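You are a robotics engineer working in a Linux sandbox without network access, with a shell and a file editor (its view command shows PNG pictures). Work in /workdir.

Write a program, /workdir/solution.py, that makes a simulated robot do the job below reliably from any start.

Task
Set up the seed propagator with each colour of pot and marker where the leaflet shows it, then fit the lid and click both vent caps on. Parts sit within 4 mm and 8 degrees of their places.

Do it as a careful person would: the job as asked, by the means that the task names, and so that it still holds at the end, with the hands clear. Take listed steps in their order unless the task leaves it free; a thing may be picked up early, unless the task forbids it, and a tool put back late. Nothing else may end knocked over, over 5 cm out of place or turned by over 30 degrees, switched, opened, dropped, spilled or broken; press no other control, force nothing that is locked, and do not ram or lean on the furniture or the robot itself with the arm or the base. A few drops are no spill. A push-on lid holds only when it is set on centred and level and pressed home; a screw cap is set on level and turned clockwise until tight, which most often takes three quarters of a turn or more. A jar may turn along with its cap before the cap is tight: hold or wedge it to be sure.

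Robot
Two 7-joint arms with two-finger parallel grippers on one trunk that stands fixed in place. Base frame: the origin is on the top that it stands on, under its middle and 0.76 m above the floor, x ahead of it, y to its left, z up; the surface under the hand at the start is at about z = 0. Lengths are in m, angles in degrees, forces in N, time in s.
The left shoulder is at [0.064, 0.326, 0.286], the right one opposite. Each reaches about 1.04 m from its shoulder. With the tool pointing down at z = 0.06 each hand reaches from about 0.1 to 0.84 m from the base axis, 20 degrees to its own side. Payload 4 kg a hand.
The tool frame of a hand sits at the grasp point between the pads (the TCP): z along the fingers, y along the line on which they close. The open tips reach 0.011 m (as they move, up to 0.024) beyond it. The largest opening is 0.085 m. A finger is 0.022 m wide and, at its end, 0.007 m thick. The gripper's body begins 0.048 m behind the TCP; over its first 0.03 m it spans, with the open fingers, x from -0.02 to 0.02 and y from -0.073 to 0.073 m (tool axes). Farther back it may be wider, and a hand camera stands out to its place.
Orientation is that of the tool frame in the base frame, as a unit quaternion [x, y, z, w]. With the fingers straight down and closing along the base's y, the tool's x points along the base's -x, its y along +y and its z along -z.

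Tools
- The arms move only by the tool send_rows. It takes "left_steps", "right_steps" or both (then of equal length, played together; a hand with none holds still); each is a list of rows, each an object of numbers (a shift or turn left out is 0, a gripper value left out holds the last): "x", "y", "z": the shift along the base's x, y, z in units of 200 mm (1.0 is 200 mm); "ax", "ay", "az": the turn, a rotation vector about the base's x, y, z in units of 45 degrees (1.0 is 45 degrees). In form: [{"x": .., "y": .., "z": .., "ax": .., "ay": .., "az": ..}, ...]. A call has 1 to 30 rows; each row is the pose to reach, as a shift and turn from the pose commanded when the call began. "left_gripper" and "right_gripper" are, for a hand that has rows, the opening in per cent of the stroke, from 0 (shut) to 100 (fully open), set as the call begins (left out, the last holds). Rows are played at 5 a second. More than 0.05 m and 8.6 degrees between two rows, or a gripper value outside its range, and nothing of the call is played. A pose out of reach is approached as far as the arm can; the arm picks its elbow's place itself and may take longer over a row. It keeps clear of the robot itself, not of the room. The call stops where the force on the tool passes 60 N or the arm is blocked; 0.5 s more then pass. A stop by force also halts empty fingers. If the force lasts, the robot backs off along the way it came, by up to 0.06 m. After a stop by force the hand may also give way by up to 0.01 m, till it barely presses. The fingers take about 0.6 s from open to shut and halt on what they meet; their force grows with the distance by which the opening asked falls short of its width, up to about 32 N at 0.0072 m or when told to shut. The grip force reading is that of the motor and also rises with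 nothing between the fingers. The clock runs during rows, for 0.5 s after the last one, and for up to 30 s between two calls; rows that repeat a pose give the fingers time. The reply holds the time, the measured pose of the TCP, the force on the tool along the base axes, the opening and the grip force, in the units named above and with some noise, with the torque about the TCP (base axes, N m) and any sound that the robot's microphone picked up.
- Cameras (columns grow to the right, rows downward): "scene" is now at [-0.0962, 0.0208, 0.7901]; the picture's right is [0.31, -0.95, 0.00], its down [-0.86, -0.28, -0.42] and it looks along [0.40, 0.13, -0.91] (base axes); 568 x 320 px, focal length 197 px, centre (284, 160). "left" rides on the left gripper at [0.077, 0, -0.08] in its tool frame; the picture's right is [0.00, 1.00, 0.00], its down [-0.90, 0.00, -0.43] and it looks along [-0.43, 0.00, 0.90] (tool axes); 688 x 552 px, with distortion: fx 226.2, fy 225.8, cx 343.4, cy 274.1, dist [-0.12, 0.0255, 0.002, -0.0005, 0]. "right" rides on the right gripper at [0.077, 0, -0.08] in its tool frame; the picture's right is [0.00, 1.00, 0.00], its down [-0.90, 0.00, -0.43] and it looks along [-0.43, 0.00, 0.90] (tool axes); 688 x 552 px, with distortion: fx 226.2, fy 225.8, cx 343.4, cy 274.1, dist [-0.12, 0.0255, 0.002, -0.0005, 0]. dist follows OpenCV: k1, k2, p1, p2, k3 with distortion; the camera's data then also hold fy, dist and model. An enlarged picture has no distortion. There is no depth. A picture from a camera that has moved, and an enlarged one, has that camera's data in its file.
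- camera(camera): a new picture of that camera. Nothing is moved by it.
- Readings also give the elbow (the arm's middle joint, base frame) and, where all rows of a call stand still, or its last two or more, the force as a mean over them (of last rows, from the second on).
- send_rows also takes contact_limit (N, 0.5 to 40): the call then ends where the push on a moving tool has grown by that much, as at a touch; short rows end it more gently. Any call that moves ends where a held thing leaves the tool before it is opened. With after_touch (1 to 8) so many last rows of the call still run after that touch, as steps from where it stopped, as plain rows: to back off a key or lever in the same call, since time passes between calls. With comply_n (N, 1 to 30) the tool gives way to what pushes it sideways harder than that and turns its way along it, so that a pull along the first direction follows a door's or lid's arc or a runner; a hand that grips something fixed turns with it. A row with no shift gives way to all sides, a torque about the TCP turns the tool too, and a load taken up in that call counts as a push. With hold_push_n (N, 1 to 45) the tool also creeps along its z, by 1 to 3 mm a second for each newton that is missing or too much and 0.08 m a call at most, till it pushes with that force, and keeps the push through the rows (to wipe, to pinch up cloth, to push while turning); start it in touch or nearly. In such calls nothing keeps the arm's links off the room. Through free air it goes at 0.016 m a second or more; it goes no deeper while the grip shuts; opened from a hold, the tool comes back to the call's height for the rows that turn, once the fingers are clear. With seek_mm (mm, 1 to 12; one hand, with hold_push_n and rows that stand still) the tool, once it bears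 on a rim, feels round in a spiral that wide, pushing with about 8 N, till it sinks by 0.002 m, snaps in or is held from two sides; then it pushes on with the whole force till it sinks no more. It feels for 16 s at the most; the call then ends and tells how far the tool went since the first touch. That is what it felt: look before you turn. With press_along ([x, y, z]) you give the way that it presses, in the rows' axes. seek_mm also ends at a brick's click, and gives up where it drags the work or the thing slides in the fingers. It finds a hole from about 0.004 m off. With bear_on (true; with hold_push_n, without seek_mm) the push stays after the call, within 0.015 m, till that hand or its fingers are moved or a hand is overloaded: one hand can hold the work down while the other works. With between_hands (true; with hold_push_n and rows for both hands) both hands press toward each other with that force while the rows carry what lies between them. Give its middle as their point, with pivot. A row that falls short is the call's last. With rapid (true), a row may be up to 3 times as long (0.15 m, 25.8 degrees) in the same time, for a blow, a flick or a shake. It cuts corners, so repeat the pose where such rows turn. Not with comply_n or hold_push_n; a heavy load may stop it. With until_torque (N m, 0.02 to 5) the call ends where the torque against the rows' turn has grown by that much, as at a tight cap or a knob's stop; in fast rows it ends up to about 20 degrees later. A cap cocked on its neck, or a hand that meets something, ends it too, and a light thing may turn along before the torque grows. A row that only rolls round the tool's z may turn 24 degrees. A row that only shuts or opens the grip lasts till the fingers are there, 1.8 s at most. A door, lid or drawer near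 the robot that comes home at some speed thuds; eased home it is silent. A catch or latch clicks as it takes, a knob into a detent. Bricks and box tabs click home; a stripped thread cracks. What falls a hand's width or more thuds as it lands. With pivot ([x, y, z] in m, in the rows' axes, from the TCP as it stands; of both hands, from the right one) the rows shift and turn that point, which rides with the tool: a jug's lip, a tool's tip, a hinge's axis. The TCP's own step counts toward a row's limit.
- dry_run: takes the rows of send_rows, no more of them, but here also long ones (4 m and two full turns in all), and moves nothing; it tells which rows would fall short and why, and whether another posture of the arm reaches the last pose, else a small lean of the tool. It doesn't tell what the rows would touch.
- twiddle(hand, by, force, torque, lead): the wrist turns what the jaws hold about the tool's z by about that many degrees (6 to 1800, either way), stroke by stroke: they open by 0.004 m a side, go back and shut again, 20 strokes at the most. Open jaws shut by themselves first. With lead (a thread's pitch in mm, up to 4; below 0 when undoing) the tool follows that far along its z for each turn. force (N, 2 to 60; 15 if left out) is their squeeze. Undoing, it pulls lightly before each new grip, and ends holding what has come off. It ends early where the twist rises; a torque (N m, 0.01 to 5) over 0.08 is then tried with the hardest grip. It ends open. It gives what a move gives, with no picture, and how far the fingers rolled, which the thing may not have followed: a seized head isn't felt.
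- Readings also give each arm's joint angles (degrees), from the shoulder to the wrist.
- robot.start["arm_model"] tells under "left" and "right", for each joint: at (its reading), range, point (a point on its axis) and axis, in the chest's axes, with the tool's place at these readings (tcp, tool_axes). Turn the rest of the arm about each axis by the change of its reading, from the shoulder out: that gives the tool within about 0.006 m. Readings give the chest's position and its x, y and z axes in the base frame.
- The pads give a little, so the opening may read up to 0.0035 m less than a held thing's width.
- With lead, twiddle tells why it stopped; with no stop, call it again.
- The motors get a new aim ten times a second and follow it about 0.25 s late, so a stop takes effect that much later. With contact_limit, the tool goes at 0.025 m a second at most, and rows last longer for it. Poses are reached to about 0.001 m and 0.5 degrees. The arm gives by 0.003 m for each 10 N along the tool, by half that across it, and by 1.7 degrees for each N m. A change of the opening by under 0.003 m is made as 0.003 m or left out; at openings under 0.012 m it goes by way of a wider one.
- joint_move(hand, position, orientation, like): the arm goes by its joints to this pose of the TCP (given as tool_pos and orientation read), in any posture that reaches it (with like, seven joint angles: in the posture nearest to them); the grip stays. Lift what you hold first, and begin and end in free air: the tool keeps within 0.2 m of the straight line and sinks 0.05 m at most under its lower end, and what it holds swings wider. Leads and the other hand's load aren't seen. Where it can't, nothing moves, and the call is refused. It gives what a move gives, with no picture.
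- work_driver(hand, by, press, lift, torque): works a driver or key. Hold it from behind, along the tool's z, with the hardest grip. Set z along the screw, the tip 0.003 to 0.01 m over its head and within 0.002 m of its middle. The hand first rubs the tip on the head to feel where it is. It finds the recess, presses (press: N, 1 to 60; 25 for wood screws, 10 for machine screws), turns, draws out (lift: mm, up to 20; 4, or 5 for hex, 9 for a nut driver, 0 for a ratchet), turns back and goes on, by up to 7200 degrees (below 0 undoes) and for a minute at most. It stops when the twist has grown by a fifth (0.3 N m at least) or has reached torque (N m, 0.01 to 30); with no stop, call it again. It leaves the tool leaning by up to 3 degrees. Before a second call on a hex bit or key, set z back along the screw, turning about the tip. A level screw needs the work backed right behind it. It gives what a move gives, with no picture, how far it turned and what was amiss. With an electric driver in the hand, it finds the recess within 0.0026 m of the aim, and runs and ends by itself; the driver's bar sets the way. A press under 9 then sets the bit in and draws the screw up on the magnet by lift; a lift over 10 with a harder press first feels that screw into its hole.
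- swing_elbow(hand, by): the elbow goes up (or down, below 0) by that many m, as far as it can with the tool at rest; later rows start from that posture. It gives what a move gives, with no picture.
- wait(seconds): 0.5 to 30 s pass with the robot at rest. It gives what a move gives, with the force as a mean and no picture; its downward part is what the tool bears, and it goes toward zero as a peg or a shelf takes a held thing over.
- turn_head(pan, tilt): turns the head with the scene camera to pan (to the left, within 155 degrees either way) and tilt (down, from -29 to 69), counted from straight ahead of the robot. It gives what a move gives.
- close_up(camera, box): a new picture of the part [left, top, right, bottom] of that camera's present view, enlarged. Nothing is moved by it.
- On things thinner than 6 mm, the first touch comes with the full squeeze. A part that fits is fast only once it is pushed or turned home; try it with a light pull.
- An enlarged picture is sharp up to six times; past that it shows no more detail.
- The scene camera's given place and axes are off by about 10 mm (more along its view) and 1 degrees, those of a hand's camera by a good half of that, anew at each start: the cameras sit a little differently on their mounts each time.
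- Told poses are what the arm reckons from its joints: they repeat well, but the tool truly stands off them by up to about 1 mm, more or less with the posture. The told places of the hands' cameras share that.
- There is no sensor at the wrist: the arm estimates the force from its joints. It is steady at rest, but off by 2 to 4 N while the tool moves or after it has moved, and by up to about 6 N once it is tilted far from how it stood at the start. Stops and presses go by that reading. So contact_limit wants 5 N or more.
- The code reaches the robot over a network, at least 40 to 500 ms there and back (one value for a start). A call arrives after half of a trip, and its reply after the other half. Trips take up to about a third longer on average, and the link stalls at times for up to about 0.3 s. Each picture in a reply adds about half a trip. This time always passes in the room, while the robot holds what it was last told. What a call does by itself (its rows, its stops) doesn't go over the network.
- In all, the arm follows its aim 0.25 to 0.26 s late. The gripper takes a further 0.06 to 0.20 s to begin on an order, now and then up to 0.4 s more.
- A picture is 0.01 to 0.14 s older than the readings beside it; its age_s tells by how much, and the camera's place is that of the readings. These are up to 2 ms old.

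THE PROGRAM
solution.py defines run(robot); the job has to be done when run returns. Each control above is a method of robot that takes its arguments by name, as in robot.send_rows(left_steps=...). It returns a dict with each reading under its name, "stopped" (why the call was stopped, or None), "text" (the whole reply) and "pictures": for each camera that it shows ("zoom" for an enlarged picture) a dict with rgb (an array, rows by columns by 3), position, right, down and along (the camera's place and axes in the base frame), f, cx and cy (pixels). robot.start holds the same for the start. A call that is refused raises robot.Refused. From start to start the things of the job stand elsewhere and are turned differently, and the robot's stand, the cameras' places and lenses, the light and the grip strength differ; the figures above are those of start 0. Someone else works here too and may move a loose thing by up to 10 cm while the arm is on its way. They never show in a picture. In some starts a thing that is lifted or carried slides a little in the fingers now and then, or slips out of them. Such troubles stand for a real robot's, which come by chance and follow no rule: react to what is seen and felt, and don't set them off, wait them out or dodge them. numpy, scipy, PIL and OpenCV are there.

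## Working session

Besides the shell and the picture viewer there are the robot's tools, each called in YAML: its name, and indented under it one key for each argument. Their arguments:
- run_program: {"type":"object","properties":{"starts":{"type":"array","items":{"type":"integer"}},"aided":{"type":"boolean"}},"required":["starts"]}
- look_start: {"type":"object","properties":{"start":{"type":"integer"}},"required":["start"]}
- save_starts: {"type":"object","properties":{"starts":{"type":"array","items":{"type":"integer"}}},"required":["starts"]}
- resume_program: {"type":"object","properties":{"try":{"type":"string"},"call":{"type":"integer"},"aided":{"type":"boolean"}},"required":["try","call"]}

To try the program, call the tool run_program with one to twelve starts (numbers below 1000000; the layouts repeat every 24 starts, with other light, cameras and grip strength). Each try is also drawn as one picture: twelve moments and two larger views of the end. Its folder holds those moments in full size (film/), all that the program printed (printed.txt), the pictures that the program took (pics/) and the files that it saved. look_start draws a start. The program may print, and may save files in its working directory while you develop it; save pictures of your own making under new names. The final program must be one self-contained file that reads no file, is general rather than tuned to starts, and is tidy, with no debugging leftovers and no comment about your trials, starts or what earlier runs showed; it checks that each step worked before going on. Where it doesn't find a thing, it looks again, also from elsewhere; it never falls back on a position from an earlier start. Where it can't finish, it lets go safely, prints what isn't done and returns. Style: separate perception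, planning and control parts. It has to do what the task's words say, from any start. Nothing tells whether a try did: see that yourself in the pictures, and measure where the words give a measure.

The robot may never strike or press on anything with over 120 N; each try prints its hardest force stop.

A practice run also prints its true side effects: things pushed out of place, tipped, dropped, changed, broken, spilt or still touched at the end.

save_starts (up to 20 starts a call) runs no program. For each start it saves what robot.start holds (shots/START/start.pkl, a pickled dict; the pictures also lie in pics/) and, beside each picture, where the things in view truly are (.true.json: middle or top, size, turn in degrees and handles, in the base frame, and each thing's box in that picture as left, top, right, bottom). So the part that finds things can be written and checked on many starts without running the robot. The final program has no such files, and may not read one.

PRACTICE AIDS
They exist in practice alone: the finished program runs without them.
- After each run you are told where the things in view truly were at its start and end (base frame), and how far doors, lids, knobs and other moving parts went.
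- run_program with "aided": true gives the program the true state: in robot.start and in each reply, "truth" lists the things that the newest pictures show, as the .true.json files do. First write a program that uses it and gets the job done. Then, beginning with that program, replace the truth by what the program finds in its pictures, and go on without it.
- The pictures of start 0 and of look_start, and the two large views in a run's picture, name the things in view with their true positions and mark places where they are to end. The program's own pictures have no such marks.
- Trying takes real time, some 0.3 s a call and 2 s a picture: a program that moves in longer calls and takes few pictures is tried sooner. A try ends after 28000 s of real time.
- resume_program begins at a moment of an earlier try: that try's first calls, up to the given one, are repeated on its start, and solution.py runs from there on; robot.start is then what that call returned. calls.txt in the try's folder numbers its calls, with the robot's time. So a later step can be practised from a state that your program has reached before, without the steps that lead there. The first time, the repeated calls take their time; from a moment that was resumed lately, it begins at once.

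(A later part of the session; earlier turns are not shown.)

View /tmp/a.png

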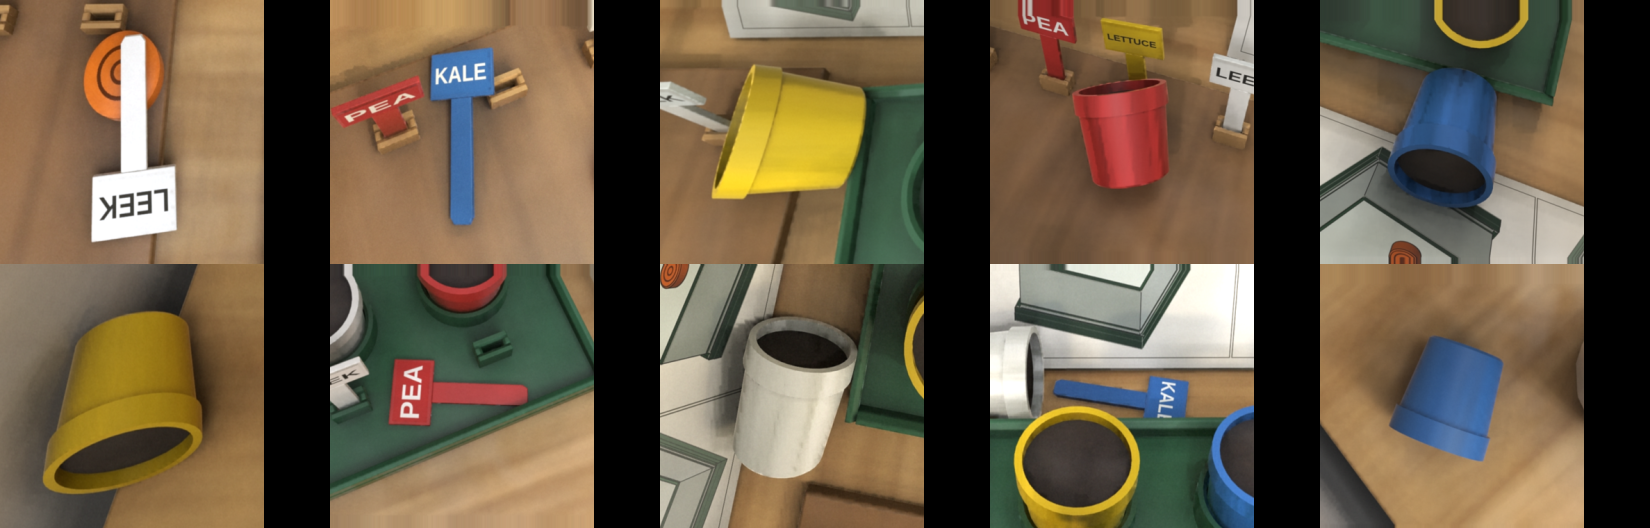

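```bash
cd /workdir && wc -l src/*.py
```

```text
   232 src/a_geometry.py
   105 src/b_shapes.py
   270 src/c_things.py
   238 src/d_vision.py
   137 src/e_search.py
   204 src/f_eyes.py
   396 src/g_planning.py
   107 src/h_control.py
   378 src/i_job.py
  2067 total
```

```bash
cd /workdir && cat src/a_geometry.py src/b_shapes.py src/c_things.py
```

```text
"""Sets up a seed propagator as its leaflet shows: pots, markers, lid, vent caps.

Parts of this file: geometry, models of the things, perception, planning, control, the job.
Lengths are in metres. Poses are 4 x 4 matrices in the robot's base frame.
"""
import contextlib
import itertools
from collections import namedtuple
from functools import cached_property, lru_cache

import cv2
import numpy as np
from scipy.optimize import least_squares
from scipy.spatial.transform import Rotation

# ======================================================================================
# Geometry
# ======================================================================================

MM = 0.001
DEG = np.pi / 180
X, Y, Z = np.eye(3)


class Trouble(Exception):
    """A step could not be done, or did not have its effect."""


def unit(v):
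    v = np.asarray(v, float)
    return v / np.maximum(np.linalg.norm(v, axis=-1, keepdims=True), 1e-12)


def dots(a, b):
    return np.einsum("...i,...i->...", a, b)


def angle_between(a, b):
    return np.arccos(np.clip(dots(unit(a), unit(b)), -1, 1))


def compass(count):
    """So many level directions, evenly spread."""
    angles = np.linspace(0, 2 * np.pi, count, endpoint=False)
    return np.c_[np.cos(angles), np.sin(angles), 0 * angles]


def pose(rot=None, pos=(0, 0, 0)):
    out = np.eye(4)
    if rot is not None:
        out[:3, :3] = rot
    out[:3, 3] = pos
    return out


def shift(x=0.0, y=0.0, z=0.0):
    return pose(None, (x, y, z))


def turn(axis, angle):
    return pose(Rotation.from_rotvec(np.multiply(axis, angle)).as_matrix())


def spins(count, share=1.0):
    """So many turns about z, evenly spread over that share of a full turn."""
    return [turn(Z, 2 * np.pi * share * index / count) for index in range(count)]


def inverse(frame):
    return pose(frame[:3, :3].T, -frame[:3, :3].T @ frame[:3, 3])


def move(frame, points):
    """Points carried by a pose, or by each of a stack of poses."""
    if frame.ndim == 3:
        return points @ frame[:, :3, :3].transpose(0, 2, 1) + frame[:, None, :3, 3]
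    return np.asarray(points) @ frame[:3, :3].T + frame[:3, 3]


def from_twist(twist):
    """The pose made of a shift (first three numbers) and a rotation vector (last three)."""
    return pose(Rotation.from_rotvec(twist[3:]).as_matrix(), twist[:3])


def to_twist(frame):
    return np.r_[frame[:3, 3], Rotation.from_matrix(frame[:3, :3]).as_rotvec()]


def aligning(a, b):
    """The smallest turn that takes direction a to direction b."""
    axis = np.cross(unit(a), unit(b))
    if np.linalg.norm(axis) < 1e-9:
        axis = np.cross(a, X if abs(unit(a)[0]) < 0.9 else Y)
    return turn(unit(axis), angle_between(a, b))


def turned_about(frame, rotation, point):
    return shift(*point) @ rotation @ shift(*-np.asarray(point)) @ frame


def raised(frames, rise):
    return shift(z=rise) @ frames


def backed(frames, distance):
    """Tool poses moved upward, but such that what is between the fingers stays midway between them."""
    across, moved = frames[..., :3, 1], np.array(frames)
    moved[..., :3, 3] += distance * unit(Z - across[..., 2:] * across)
    return moved


def tilt_of(frame):
    return angle_between(frame[..., :3, 2], Z)


def squared(frame, about):
    """The pose turned about a point until the axis that is nearest to upright is upright."""
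    up = frame[:3, np.argmax(np.abs(frame[2, :3]))]
    return turned_about(frame, aligning(up * np.sign(up[2]), Z), move(frame, about))


def stiffness(shifts, turns):
    """The information matrix of a pose that is known to so many metres and radians."""
    return np.diag(1 / np.r_[np.broadcast_to(shifts, 3), np.broadcast_to(turns, 3)] ** 2)


def restrained(frame, about, shifts, turns):
    """The same for a thing at this pose, with the shifts and turns counted along the axes of another pose."""
    rot, pos = (inverse(about) @ frame)[:3, :3], (inverse(about) @ frame)[:3, 3]
    carry = np.block([[rot, np.cross(pos, rot.T).T], [0 * rot, rot]])
    return carry.T @ stiffness(shifts, turns) @ carry


class Block:
    """A box with faces along the axes of the thing that it belongs to."""

    def __init__(self, low, high):
        self.middle = np.add(low, high) / 2
        self.half = np.abs(np.subtract(high, low)) / 2

    def distance(self, points):
        out = np.abs(points - self.middle) - self.half
        beyond = np.maximum(out, 0)
        return np.sqrt(dots(beyond, beyond)) + np.minimum(np.maximum(np.maximum(out[..., 0], out[..., 1]), out[..., 2]), 0)

    def cuts(self, starts, spans, shrink):
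        """Which of the segments pass through the box, made smaller by shrink."""
        half = np.maximum(self.half - shrink, 1e-4)
        spans = np.where(np.abs(spans) < 1e-12, 1e-12, spans)
        a, b = (self.middle - half - starts) / spans, (self.middle + half - starts) / spans
        return np.maximum(np.minimum(a, b).max(axis=-1), 0) < np.minimum(np.maximum(a, b).min(axis=-1), 1)

    def corners(self):
        return self.middle + self.half * np.array(list(itertools.product((-1, 1), repeat=3)))

    def surface(self, spacing):
        lines = [np.linspace(-1, 1, int(np.ceil(2 * half / spacing)) + 1) for half in self.half]
        grid = np.array(list(itertools.product(*lines)))
        return self.middle + self.half * grid[np.abs(grid).max(axis=1) == 1]


class Tube:
    """A cylinder along z, hollow if it has a bore."""

    def __init__(self, radius, low, high, bore=0.0, at=(0.0, 0.0)):
        self.middle = np.array([at[0], at[1], (low + high) / 2])
        self.radius, self.bore, self.half = radius, bore, (high - low) / 2

    def distance(self, points):
        rel = points - self.middle
        side, end = np.hypot(rel[..., 0], rel[..., 1]) - self.radius, np.abs(rel[..., 2]) - self.half
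        return np.hypot(np.maximum(side, 0), np.maximum(end, 0)) + np.minimum(np.maximum(side, end), 0)

    def cuts(self, starts, spans, shrink):
        """Which of the segments pass through the wall, made smaller by shrink."""
        rel, half = starts - self.middle, max(self.half - shrink, 1e-4)
        rise = np.where(np.abs(spans[:, 2]) < 1e-12, 1e-12, spans[:, 2])
        a, b = (-half - rel[:, 2]) / rise, (half - rel[:, 2]) / rise
        square = np.maximum(dots(spans[:, :2], spans[:, :2]), 1e-12)
        nearest = -dots(rel[:, :2], spans[:, :2]) / square
        miss = dots(rel[:, :2], rel[:, :2]) - nearest ** 2 * square
        chord = np.sqrt(np.maximum((self.radius - shrink) ** 2 - miss, 0) / square)
        enter = np.maximum(np.maximum(np.minimum(a, b), nearest - chord), 0)
        leave = np.minimum(np.minimum(np.maximum(a, b), nearest + chord), 1)
        widest = miss + square * np.maximum((enter - nearest) ** 2, (leave - nearest) ** 2)
        return (enter < leave) & ((self.bore == 0) | (widest > (self.bore + shrink) ** 2))

    def corners(self):
        ring = self.radius * compass(20)
        return self.middle + np.r_[ring - self.half * Z, ring + self.half * Z]

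    def surface(self, spacing):
        ring = self.radius * compass(max(8, int(2 * np.pi * self.radius / spacing)))
        heights = np.linspace(-self.half, self.half, int(np.ceil(2 * self.half / spacing)) + 1)
        return self.middle + np.concatenate([ring + height * Z for height in heights])


class Body:
    """Solids at a pose: something that hides things or is in the way."""

    def __init__(self, name, frame, solids):
        self.name, self.frame, self.solids = name, frame, solids
        corners = np.concatenate([solid.corners() for solid in solids])
        self.bounds = Block(corners.min(axis=0), corners.max(axis=0))

    def distance(self, points, exact_within=0.05):
        local = move(inverse(self.frame), points)
        found = self.bounds.distance(local)
        near = found < exact_within
        if near.any():
            found[near] = np.min([solid.distance(local[near]) for solid in self.solids], axis=0)
        return found

    def cuts(self, starts, ends, shrink=0.0):
        back = inverse(self.frame)
        starts, ends = np.broadcast_arrays(move(back, starts), move(back, ends))
        found = self.bounds.cuts(starts, ends - starts, min(shrink, 0))
        if found.any():
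            starts, ends = starts[found], ends[found]
            found[found] = np.any([solid.cuts(starts, ends - starts, shrink) for solid in self.solids], axis=0)
        return found


def distance_to_line(points, start, end):
    along = np.clip(dots(points - start, end - start) / dots(end - start, end - start), 0, 1)
    return np.linalg.norm(points - start - along[..., None] * (end - start), axis=-1)


def rod(name, start, end, radius):
    """A round body from one point to another, and its radius beyond both."""
    length = np.linalg.norm(np.subtract(end, start))
    return Body(name, shift(*start) @ aligning(Z, np.subtract(end, start)), [Tube(radius, -radius, length + radius)])


# ======================================================================================
# Models of the things
# ======================================================================================

DARK = 0.3      # brightness of soil and print, as a share of the plastic's
STEP = 2 * MM   # spacing of the points along an edge
BOARD_TOP = 10 * MM


def edge(points, along, first, second, convex=True, bare=False):
    """Points on an edge between two faces, each (normal, way into the face, width, tone).

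    A bare edge stands against another colour even where its own thing lies behind it.
    """
    count = len(points)
    fields = dict(point=points, along=np.broadcast_to(along, (count, 3)),
                  convex=np.full(count, convex), bare=np.full(count, bare))
    for index, key in enumerate(("normal", "inward", "width", "tone")):
        size = (count, 3) if index < 2 else (count,)
        fields[key] = np.stack([np.broadcast_to(face[index], size) for face in (first, second)], axis=1)
    return fields


def sweep(profile, stations, tones=None, bare=()):
    """The edges made by a profile of (outward, up) points that runs with the solid on its left."""
    profile = np.asarray(profile, float)
    runs = np.diff(profile, axis=0)
    tones = tones or [1.0] * len(runs)
    edges = []
    for index in range(1, len(runs)):
        origins, outward = stations(profile[index, 0])
        faces = []
        for side, sign in ((index - 1, -1), (index, 1)):
            out, up = unit(runs[side])
            faces.append((up * outward - out * Z, sign * (out * outward + up * Z), np.hypot(*runs[side]), tones[side]))
        convex = runs[index - 1, 0] * runs[index, 1] > runs[index - 1, 1] * runs[index, 0]
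        edges.append(edge(origins + profile[index, 1] * Z, np.cross(Z, outward), *faces, convex, index in bare))
    return edges


def circle(at=(0.0, 0.0), step=STEP):
    def stations(radius):
        outward = compass(max(12, int(2 * np.pi * radius / step)))
        return radius * outward + (at[0], at[1], 0), outward
    return stations


def rectangle(half_x, half_y, at=(0.0, 0.0), step=3 * STEP, corner=7 * MM):
    def stations(offset):
        origins, outward = [], []
        for way, far, wide in ((X, half_x, half_y), (-X, half_x, half_y), (Y, half_y, half_x), (-Y, half_y, half_x)):
            spots = np.linspace(corner - wide, wide - corner, max(2, int(2 * wide / step)))
            origins.append((far + offset) * way + spots[:, None] * np.cross(Z, way) + (at[0], at[1], 0))
            outward.append(np.tile(way, (len(spots), 1)))
        return np.concatenate(origins), np.concatenate(outward)
    return stations


def plate(outline, half, count, corner=2 * MM):
    """The edges, of so many points each, of a plate that is 2 * half thick along y.

    Its outline runs anticlockwise in x and z.
    """
    corners = np.array([(x, 0, z) for x, z in outline])
    runs = np.roll(corners, -1, axis=0) - corners
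    lengths, ways = np.linalg.norm(runs, axis=1), unit(runs)
    normals = np.cross(Y, ways)
    edges = []
    for index, start in enumerate(corners):
        spots = np.linspace(corner, lengths[index] - corner, count)[:, None]
        for side in (Y, -Y):
            edges.append(edge(start + spots * ways[index] + half * side, ways[index],
                              (side, -normals[index], 0.01, 1.0), (normals[index], -side, 2 * half, 1.0)))
        spots = np.linspace(-half / 2, half / 2, 4)[:, None]
        edges.append(edge(start + spots * Y, Y, (normals[index - 1], -ways[index - 1], lengths[index - 1], 1.0),
                          (normals[index], ways[index], lengths[index], 1.0), ways[index] @ normals[index - 1] < 0))
    return edges


class Shape:
    """What a kind of thing looks like, how much room it takes and how it can be held.

    solids are its coloured parts and hull is all of it. cones are round walls as (radius, z, radius, z),
    soil is a dark face as (radius, z). rests are the ways it may be turned when it is found, stands those in which
    it can be set down on a level top, and turns those about its z that leave it looking the same.
    floor is the middle of the range of heights at which it may rest.
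    """

    def __init__(self, edges, solids, rests, hull=None, cones=(), soil=None, turns=1, holds=(), stands=(np.eye(4),),
                 floor=BOARD_TOP / 2):
        self.edges = {key: np.concatenate([part[key] for part in edges]) for key in edges[0]}
        self.solids, self.hull, self.cones, self.soil, self.holds = solids, hull or solids, cones, soil, holds
        self.turns, self.round, self.floor = spins(turns), turns > 2, floor
        self.corners = np.concatenate([solid.corners() for solid in self.hull])
        self.middle = (self.corners.min(axis=0) + self.corners.max(axis=0)) / 2
        self.reach = np.linalg.norm(self.corners - self.middle, axis=1).max()
        self.surface = np.concatenate([solid.surface(self.reach / 4) for solid in self.hull])
        self.rests, self.stands = ([self.resting(rotation) for rotation in rotations] for rotations in (rests, stands))

    def resting(self, rotation):
        """The pose so turned, with the middle above the origin and the lowest point at z = 0."""
        middle = move(rotation, self.middle)
        return shift(-middle[0], -middle[1], -move(rotation, self.corners)[:, 2].min()) @ rotation


DOWN = pose(np.diag([-1.0, 1.0, -1.0]))
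ACROSS = turn(Z, 90 * DEG)
WIDEST = 85 * MM
PAD_HALF = 11 * MM


def tip_reach(opening):
    """How far the finger tips reach beyond the tool's point; the fingers swing on 57 mm links."""
    return min(np.sqrt(57.2 ** 2 - (opening / MM / 2 - 4.9) ** 2) - 32, 24.5) * MM


def pads(opening):
    half, tip = opening / 2, tip_reach(opening)
    return [Block((-PAD_HALF, side * half, tip - 0.044), (PAD_HALF, side * (half + 0.0075), tip)) for side in (-1, 1)]


def knuckles(opening):
    half, tip = opening / 2, tip_reach(opening)
    links = [Block((-0.0195, side * max(half - 0.005, 0), tip - 0.07), (0.0195, side * (half + 0.031), tip - 0.044))
             for side in (-1, 1)]
    wide = max(half + 0.031, 0.063)
    return links + [Block((-0.02, -0.04, -0.08), (0.02, 0.04, -0.048)), Block((-0.02, -wide, -0.11), (0.02, wide, -0.06))]


HOUSING = [Block((-0.056, -0.038, -0.145), (0.04, 0.038, -0.078)), Block((-0.045, -0.045, -0.18), (0.09, 0.045, -0.14))]
CAMERA_CASE = Block((0.04, -0.023, -0.118), (0.1, 0.023, -0.072))
MAST = Body("mast", np.eye(4), [Tube(0.047, 0, 0.09), Block((-0.11, -0.03, 0.06), (0.06, 0.03, 0.105)),
                                Block((-0.2, -0.03, 0.1), (0.025, 0.03, 0.7))])


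class Hold:
    """A way to hold a thing: the tool's pose in the thing's frame, and the width between the pads.

    The fingers lean by so much from the thing's z. The pinch is where they cross it: at that height, so far inset
    from their tips and aside of their middle. A grazing hold has only a corner of each pad on a flat thing that lies.
    """

    def __init__(self, width, height, lean, inset=10 * MM, facing=np.eye(4), aside=0.0):
        self.width, self.narrowest, self.lean, self.grazing = width, 0.88 * width - MM, lean, inset < 0
        self.pinch = shift(x=aside, z=tip_reach(width) - inset)
        self.frame = shift(z=height) @ facing @ turn(Y, -lean) @ DOWN @ inverse(self.pinch)
        self.cost = 0.25 * abs(lean) / DEG + 10 * (inset < 10 * MM)

    @classmethod
    def up_to(cls, width, limit, lean, facing=np.eye(4)):
        """The hold in which the pads come along the thing's z as far as the given height."""
        ahead = 10 * MM * np.cos(lean) + PAD_HALF * abs(np.sin(lean)) * np.sign(np.cos(lean))
        return cls(width, limit + ahead, lean, facing=facing)

    @classmethod
    def by_corner(cls, width, height, lean, facing):
        return cls(width, height, lean, -3 * MM, facing, -PAD_HALF * np.sign(np.round(np.sin(2 * lean), 3)))


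def leans(most, least=0):
    return [angle * DEG for angle in range(-most, most + 1, 15) if abs(angle) >= least]


def tipped(angle, count):
    return [spin @ turn(Y, angle * DEG) for spin in spins(count)]


def pot_shape():
    foot, wall, collar, bore, heel, neck, top, soil = np.array([23, 26.2, 28, 24.4, 2, 42, 54, 48]) * MM
    profile = [(0, 0), (foot - MM, 0), (foot, heel), (wall, neck), (collar, neck), (collar, top), (bore, top), (bore, soil)]
    heights = np.linspace(heel, neck, 4)
    solids = [Tube(radius, low, high) for radius, low, high in zip(np.linspace(foot, wall, 4), heights, heights[1:])]
    holds = [Hold(2 * collar, (neck + top) / 2, lean, inset=17 * MM) for lean in leans(90)]
    holds += [Hold(2 * collar, (neck + top) / 2, lean, inset=7 * MM) for lean in leans(90, 75)]
    holds += [Hold(51 * MM, 24 * MM, lean, inset=8 * MM) for lean in leans(135, 90)]
    return Shape(sweep(profile, circle(), bare=(6,)), solids + [Tube(foot - MM, 0, heel), Tube(collar, neck, top, bore)],
                 rests=[np.eye(4)] + tipped(17, 8) + tipped(83, 16) + tipped(180, 1), stands=[np.eye(4)] + tipped(83, 8),
                 cones=[(foot, heel, wall, neck), (collar, neck, collar, top)], soil=(bore, soil), turns=24, holds=holds)


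def cap_shape():
    radius, bore, depth, wall, top = np.array([19, 15, 11, 14.6, 16.2]) * MM
    profile = [(0, depth), (bore, depth), (bore, 0), (radius, 0), (radius, wall)]
    profile += [(ring * MM, top) for ring in (14.1, 12.1, 10.4, 5.5, 3.9, 0)]
    holds = [Hold.up_to(2 * radius, 3 * MM, lean) for lean in leans(45)]
    holds += [Hold.up_to(2 * radius, top - 4 * MM, lean) for lean in leans(180, 135)]
    holds += [Hold(2 * radius, wall / 2, lean) for lean in leans(90, 90)]
    stands = [np.eye(4)] + tipped(90, 8) + tipped(180, 1)
    return Shape(sweep(profile, circle(step=1.5 * MM), [1] * 6 + [DARK, 1, DARK, 1]),
                 [Tube(radius, 0, wall, bore), Tube(radius, depth, wall)], hull=[Tube(radius, 0, top)],
                 rests=stands + tipped(25, 8), stands=stands, cones=[(radius, 0, radius, wall)], turns=24, holds=holds)


def marker_shape():
    """It is held by its edges, so that the hand's camera faces it."""
    stem, label, neck, top, half = np.array([6, 19, 56.7, 80, 1.5]) * MM
    outline = [(-stem, 0), (stem, 0), (stem, neck), (label, neck), (label, top), (-label, top), (-label, neck), (-stem, neck)]
    solids = [Block((-stem, -half, 0), (stem, half, neck + MM)), Block((-label, -half, neck), (label, half, top))]
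    holds = [Hold.up_to(2 * label, neck + 3 * MM, lean, ACROSS) for lean in leans(45)]
    holds += [Hold.by_corner(2 * side, height * MM, lean, ACROSS)
              for side, height in ((label, 73), (stem, 38), (stem, 14)) for lean in leans(135, 45 if side == stem else 30)]
    holds += [Hold(2 * stem, 25 * MM, lean * DEG, facing=ACROSS) for lean in (-90, 90, 180)]
    lying = turn(X, 90 * DEG)
    return Shape(plate(outline, half, 14), solids, rests=spins(12, 0.5) + [spin @ lying for spin in spins(24)],
                 stands=[spin @ lying for spin in spins(8)], turns=2, holds=holds)


def fence(half_x, half_y, width, low, high):
    """Four walls round a rectangle."""
    return [wall for side in (-1, 1) for wall in (
        Block((side * half_x, -half_y, low), (side * (half_x - width), half_y, high)),
        Block((-half_x, side * half_y, low), (half_x, side * (half_y - width), high)))]


LID_TOP = 101.4 * MM
NECKS = [(0.0, 75 * MM), (0.0, -75 * MM)]


def lid_shape():
    half_x, half_y, rail, under, over = np.array([95, 118, 3.5, 97.6, 101.1]) * MM
    outer, inner, neck, chamfer = np.array([14.9, 10.4, 112, 1.5]) * MM
    grip_x, grip_y, grip_top = np.array([7.8, 25.6, 126]) * MM
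    edges = sweep([(-rail, under), (0, under), (0, over), (-rail, over), (-rail, over - MM)], rectangle(half_x, half_y))
    edges += sweep([(-grip_x, LID_TOP), (0, LID_TOP), (0, grip_top), (-grip_x, grip_top)],
                   rectangle(grip_x, grip_y, step=STEP, corner=2.5 * MM))
    raised = [Block((-grip_x, -grip_y, LID_TOP), (grip_x, grip_y, grip_top))]
    for at in NECKS:
        edges += sweep([(inner, LID_TOP), (outer, LID_TOP), (outer, neck - chamfer), (outer - chamfer, neck),
                        (inner, neck), (inner, LID_TOP), (outer, LID_TOP)], circle(at))
        raised += [Tube(outer, LID_TOP, neck - chamfer, inner, at), Tube(outer - chamfer, LID_TOP, neck, inner, at)]
    return Shape(edges, raised + fence(half_x, half_y, rail, under, over), rests=spins(36, 0.5), turns=2,
                 hull=raised + [Block((-half_x, -half_y, 0), (half_x, half_y, LID_TOP))],
                 holds=[Hold.up_to(2 * grip_x, LID_TOP + 4 * MM, lean, ACROSS) for lean in leans(45)])


FLOOR = 16.4 * MM
RINGS = [(side * 44 * MM, row * MM) for row in (74, -34) for side in (-1, 1)]
SLOTS = [(side * 44 * MM, row * MM) for row in (25, -83) for side in (-1, 1)]


def base_shape():
    """x runs to the base's right and y to its back; each slot lies in front of its ring."""
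    half_x, half_y, rim, rim_top, rim_chamfer = np.array([101.5, 124.5, 5.3, 26.9, 2.9]) * MM
    outer, inner, ring_top, chamfer = np.array([29.25, 24.4, 34, 2]) * MM
    slot_x, slot_y, slot_top = np.array([10.5, 6, 31.8]) * MM
    edges = sweep([(-rim, 0), (0, 0), (0, rim_top), (rim_chamfer - rim, rim_top), (-rim, rim_top - rim_chamfer),
                   (-rim, FLOOR), (-2 * rim, FLOOR)], rectangle(half_x, half_y))
    solids = [Block((-half_x, -half_y, 0), (half_x, half_y, FLOOR))] + fence(half_x, half_y, rim - MM, 0, rim_top)
    for at in RINGS:
        edges += sweep([(outer + rim, FLOOR), (outer, FLOOR), (outer, ring_top), (inner + chamfer, ring_top),
                        (inner, ring_top - chamfer), (inner, FLOOR), (inner - rim, FLOOR)], circle(at, 2 * STEP))
        solids += [Tube(outer, FLOOR, ring_top - chamfer, inner, at), Tube(outer, FLOOR, ring_top, inner + chamfer, at)]
    for x, y in SLOTS:
        edges += sweep([(rim, FLOOR), (0, FLOOR), (0, slot_top), (-chamfer, slot_top)],
                       rectangle(slot_x, slot_y, (x, y), STEP, MM))
        solids.append(Block((x - slot_x, y - slot_y, FLOOR), (x + slot_x, y + slot_y, slot_top)))
    return Shape(edges, solids, rests=spins(48))


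def board_shape():
    half_x, half_y = 0.13, 0.15
    return Shape(sweep([(-0.01, 0), (0, 0), (0, BOARD_TOP), (-0.01, BOARD_TOP)], rectangle(half_x, half_y)),
                 [Block((-half_x, -half_y, 0), (half_x, half_y, BOARD_TOP))], rests=spins(24, 0.5), turns=2, floor=0)


def leaflet_shape():
    """x runs to the reader's right and z up the page. Only its lowest part stands out against the bench."""
    half, height, low, thick = 0.21, 0.297, 0.1, MM
    edges = plate([(-half, 0), (half, 0), (half, low), (-half, low)], thick, 40)
    return Shape([part for part in edges if part["point"][:, 2].min() < low - MM], [Block((-half, -thick, 0), (half, thick, low))],
                 rests=[turn(Z, yaw * DEG) @ turn(X, -27 * DEG) for yaw in range(-110, -69, 4)],
                 hull=[Block((-half, -thick, 0), (half, thick, height))], floor=MM)


POT, CAP, MARKER, LID = pot_shape(), cap_shape(), marker_shape(), lid_shape()
BASE, BOARD, LEAFLET = base_shape(), board_shape(), leaflet_shape()
HOLDER = Block((-0.011, -0.0065, 0), (0.011, 0.0065, 0.014))
COLOURS = ("red", "white", "blue", "yellow")
BENCH_DEPTH, BENCH_LENGTH = 0.665, 1.29


class Thing:
    """One thing. Its frame is None until it is found; it rides along with its carrier, a hand or another thing."""

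    def __init__(self, name, shape, colour):
        self.name, self.shape, self.colour = name, shape, colour
        self.carrier = self.local = None
        self.lost = True

    @property
    def frame(self):
        return self.local if self.carrier is None else self.carrier.frame @ self.local

    @frame.setter
    def frame(self, frame):
        self.local = frame if self.carrier is None else inverse(self.carrier.frame) @ frame

    def ride_on(self, carrier):
        frame, self.carrier = self.frame, carrier
        self.frame = frame

    @property
    def middle(self):
        return move(self.frame, self.shape.middle)

    @property
    def corners(self):
        return move(self.frame, self.shape.corners)

    def body(self, frame=None):
        return Body(self.name, self.frame if frame is None else frame, self.shape.hull)


class Seat:
    """A place for a part: its pose on its host (or on the bench), and how far above that the two first meet."""

    def __init__(self, host, local, entry=0.0):
        self.host, self.local, self.entry = host, local, entry

    @property
    def frame(self):
        return self.local if self.host is None else self.host.frame @ self.local


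class Bench:
    """What is known of the bench, the things on it and the room round it."""

    def __init__(self):
        self.base, self.lid = Thing("base", BASE, "green"), Thing("lid", LID, "green")
        self.leaflet = Thing("leaflet", LEAFLET, "white")
        self.boards = [Thing(f"board {number}", BOARD, "board") for number in (1, 2)]
        self.pots = {colour: Thing(f"{colour} pot", POT, colour) for colour in COLOURS}
        self.markers = {colour: Thing(f"{colour} marker", MARKER, colour) for colour in COLOURS}
        self.caps = [Thing(f"vent cap {number}", CAP, "orange") for number in (1, 2)]
        self.parts = [*self.pots.values(), *self.markers.values(), self.lid, *self.caps]
        self.things = [self.base, self.lid, self.leaflet, *self.pots.values(), *self.markers.values(), *self.caps, *self.boards]
        self.holders = []
        self.ends = (-0.6, 0.5)     # to the right and left; the nearest that they can be, until they are seen
        self.unsafe_below = 0.14    # what has not been seen may be as high as the lid

    def bodies(self, without=()):
        return [thing.body() for thing in self.things if thing.frame is not None and thing not in without] + self.holders

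    def beyond_boards(self, points):
        """How far each point lies outside the nearest board, seen from above; negative over a board."""
        return np.min([(np.abs(move(inverse(board.frame), points)) - BOARD.corners.max(axis=0))[:, :2].max(axis=1)
                       for board in self.boards if board.frame is not None] + [np.ones(len(points))], axis=0)

    def unsunk(self, shape, frame):
        """The pose raised by as much as it has a thing sunk into the top or a board."""
        corners = move(frame, shape.corners)
        depths = BOARD_TOP * (self.beyond_boards(corners) < -4 * MM) - corners[:, 2]
        return raised(frame, np.clip(depths.max(), 0, 5 * MM))

    def seats(self, pots, markers):
        """Each part's seat, in the order of the work, given the colours that go into the rings and slots."""
        seats = {self.pots[colour]: Seat(self.base, shift(*at, FLOOR), 18 * MM) for colour, at in zip(pots, RINGS)}
        seats.update({self.markers[colour]: Seat(self.base, shift(*at, FLOOR), 15.5 * MM) for colour, at in zip(markers, SLOTS)})
        seats[self.lid] = Seat(self.base, shift(z=FLOOR), 10.5 * MM)
        seats.update({cap: Seat(self.lid, shift(*at, LID_TOP), 10.5 * MM) for cap, at in zip(self.caps, NECKS)})
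        return seats

    def room(self):
        """The top, the walls at its ends and back, and the space taken by what hangs on them."""
        right, left = self.ends
        spaces = {"top": ((-1, -2, -1), (2, 2, 0)), "back wall": ((BENCH_DEPTH, -2, 0), (2, 2, 2)),
                  "left wall": ((-1, left, 0), (2, 2, 2)), "right wall": ((-1, -2, 0), (2, right, 2)),
                  "drawers": ((0.52, -2, 0.31), (2, 2, 2)), "shelf": ((0.46, -2, 0.83), (2, 2, 2)),
                  "blackboard": ((-1, left - 0.035, 0.42), (2, 2, 2)), "rack": ((-1, -2, 0.2), (-0.01, -0.39, 2)),
                  "cabinet": ((0.24, -2, 0.52), (2, right + 0.175, 2))}
        if self.leaflet.frame is None:
            spaces["back of the bench"] = ((0.45, -2, 0), (2, 2, 0.22))
        return [MAST] + [Body(name, np.eye(4), [Block(*corners)]) for name, corners in spaces.items()]
```

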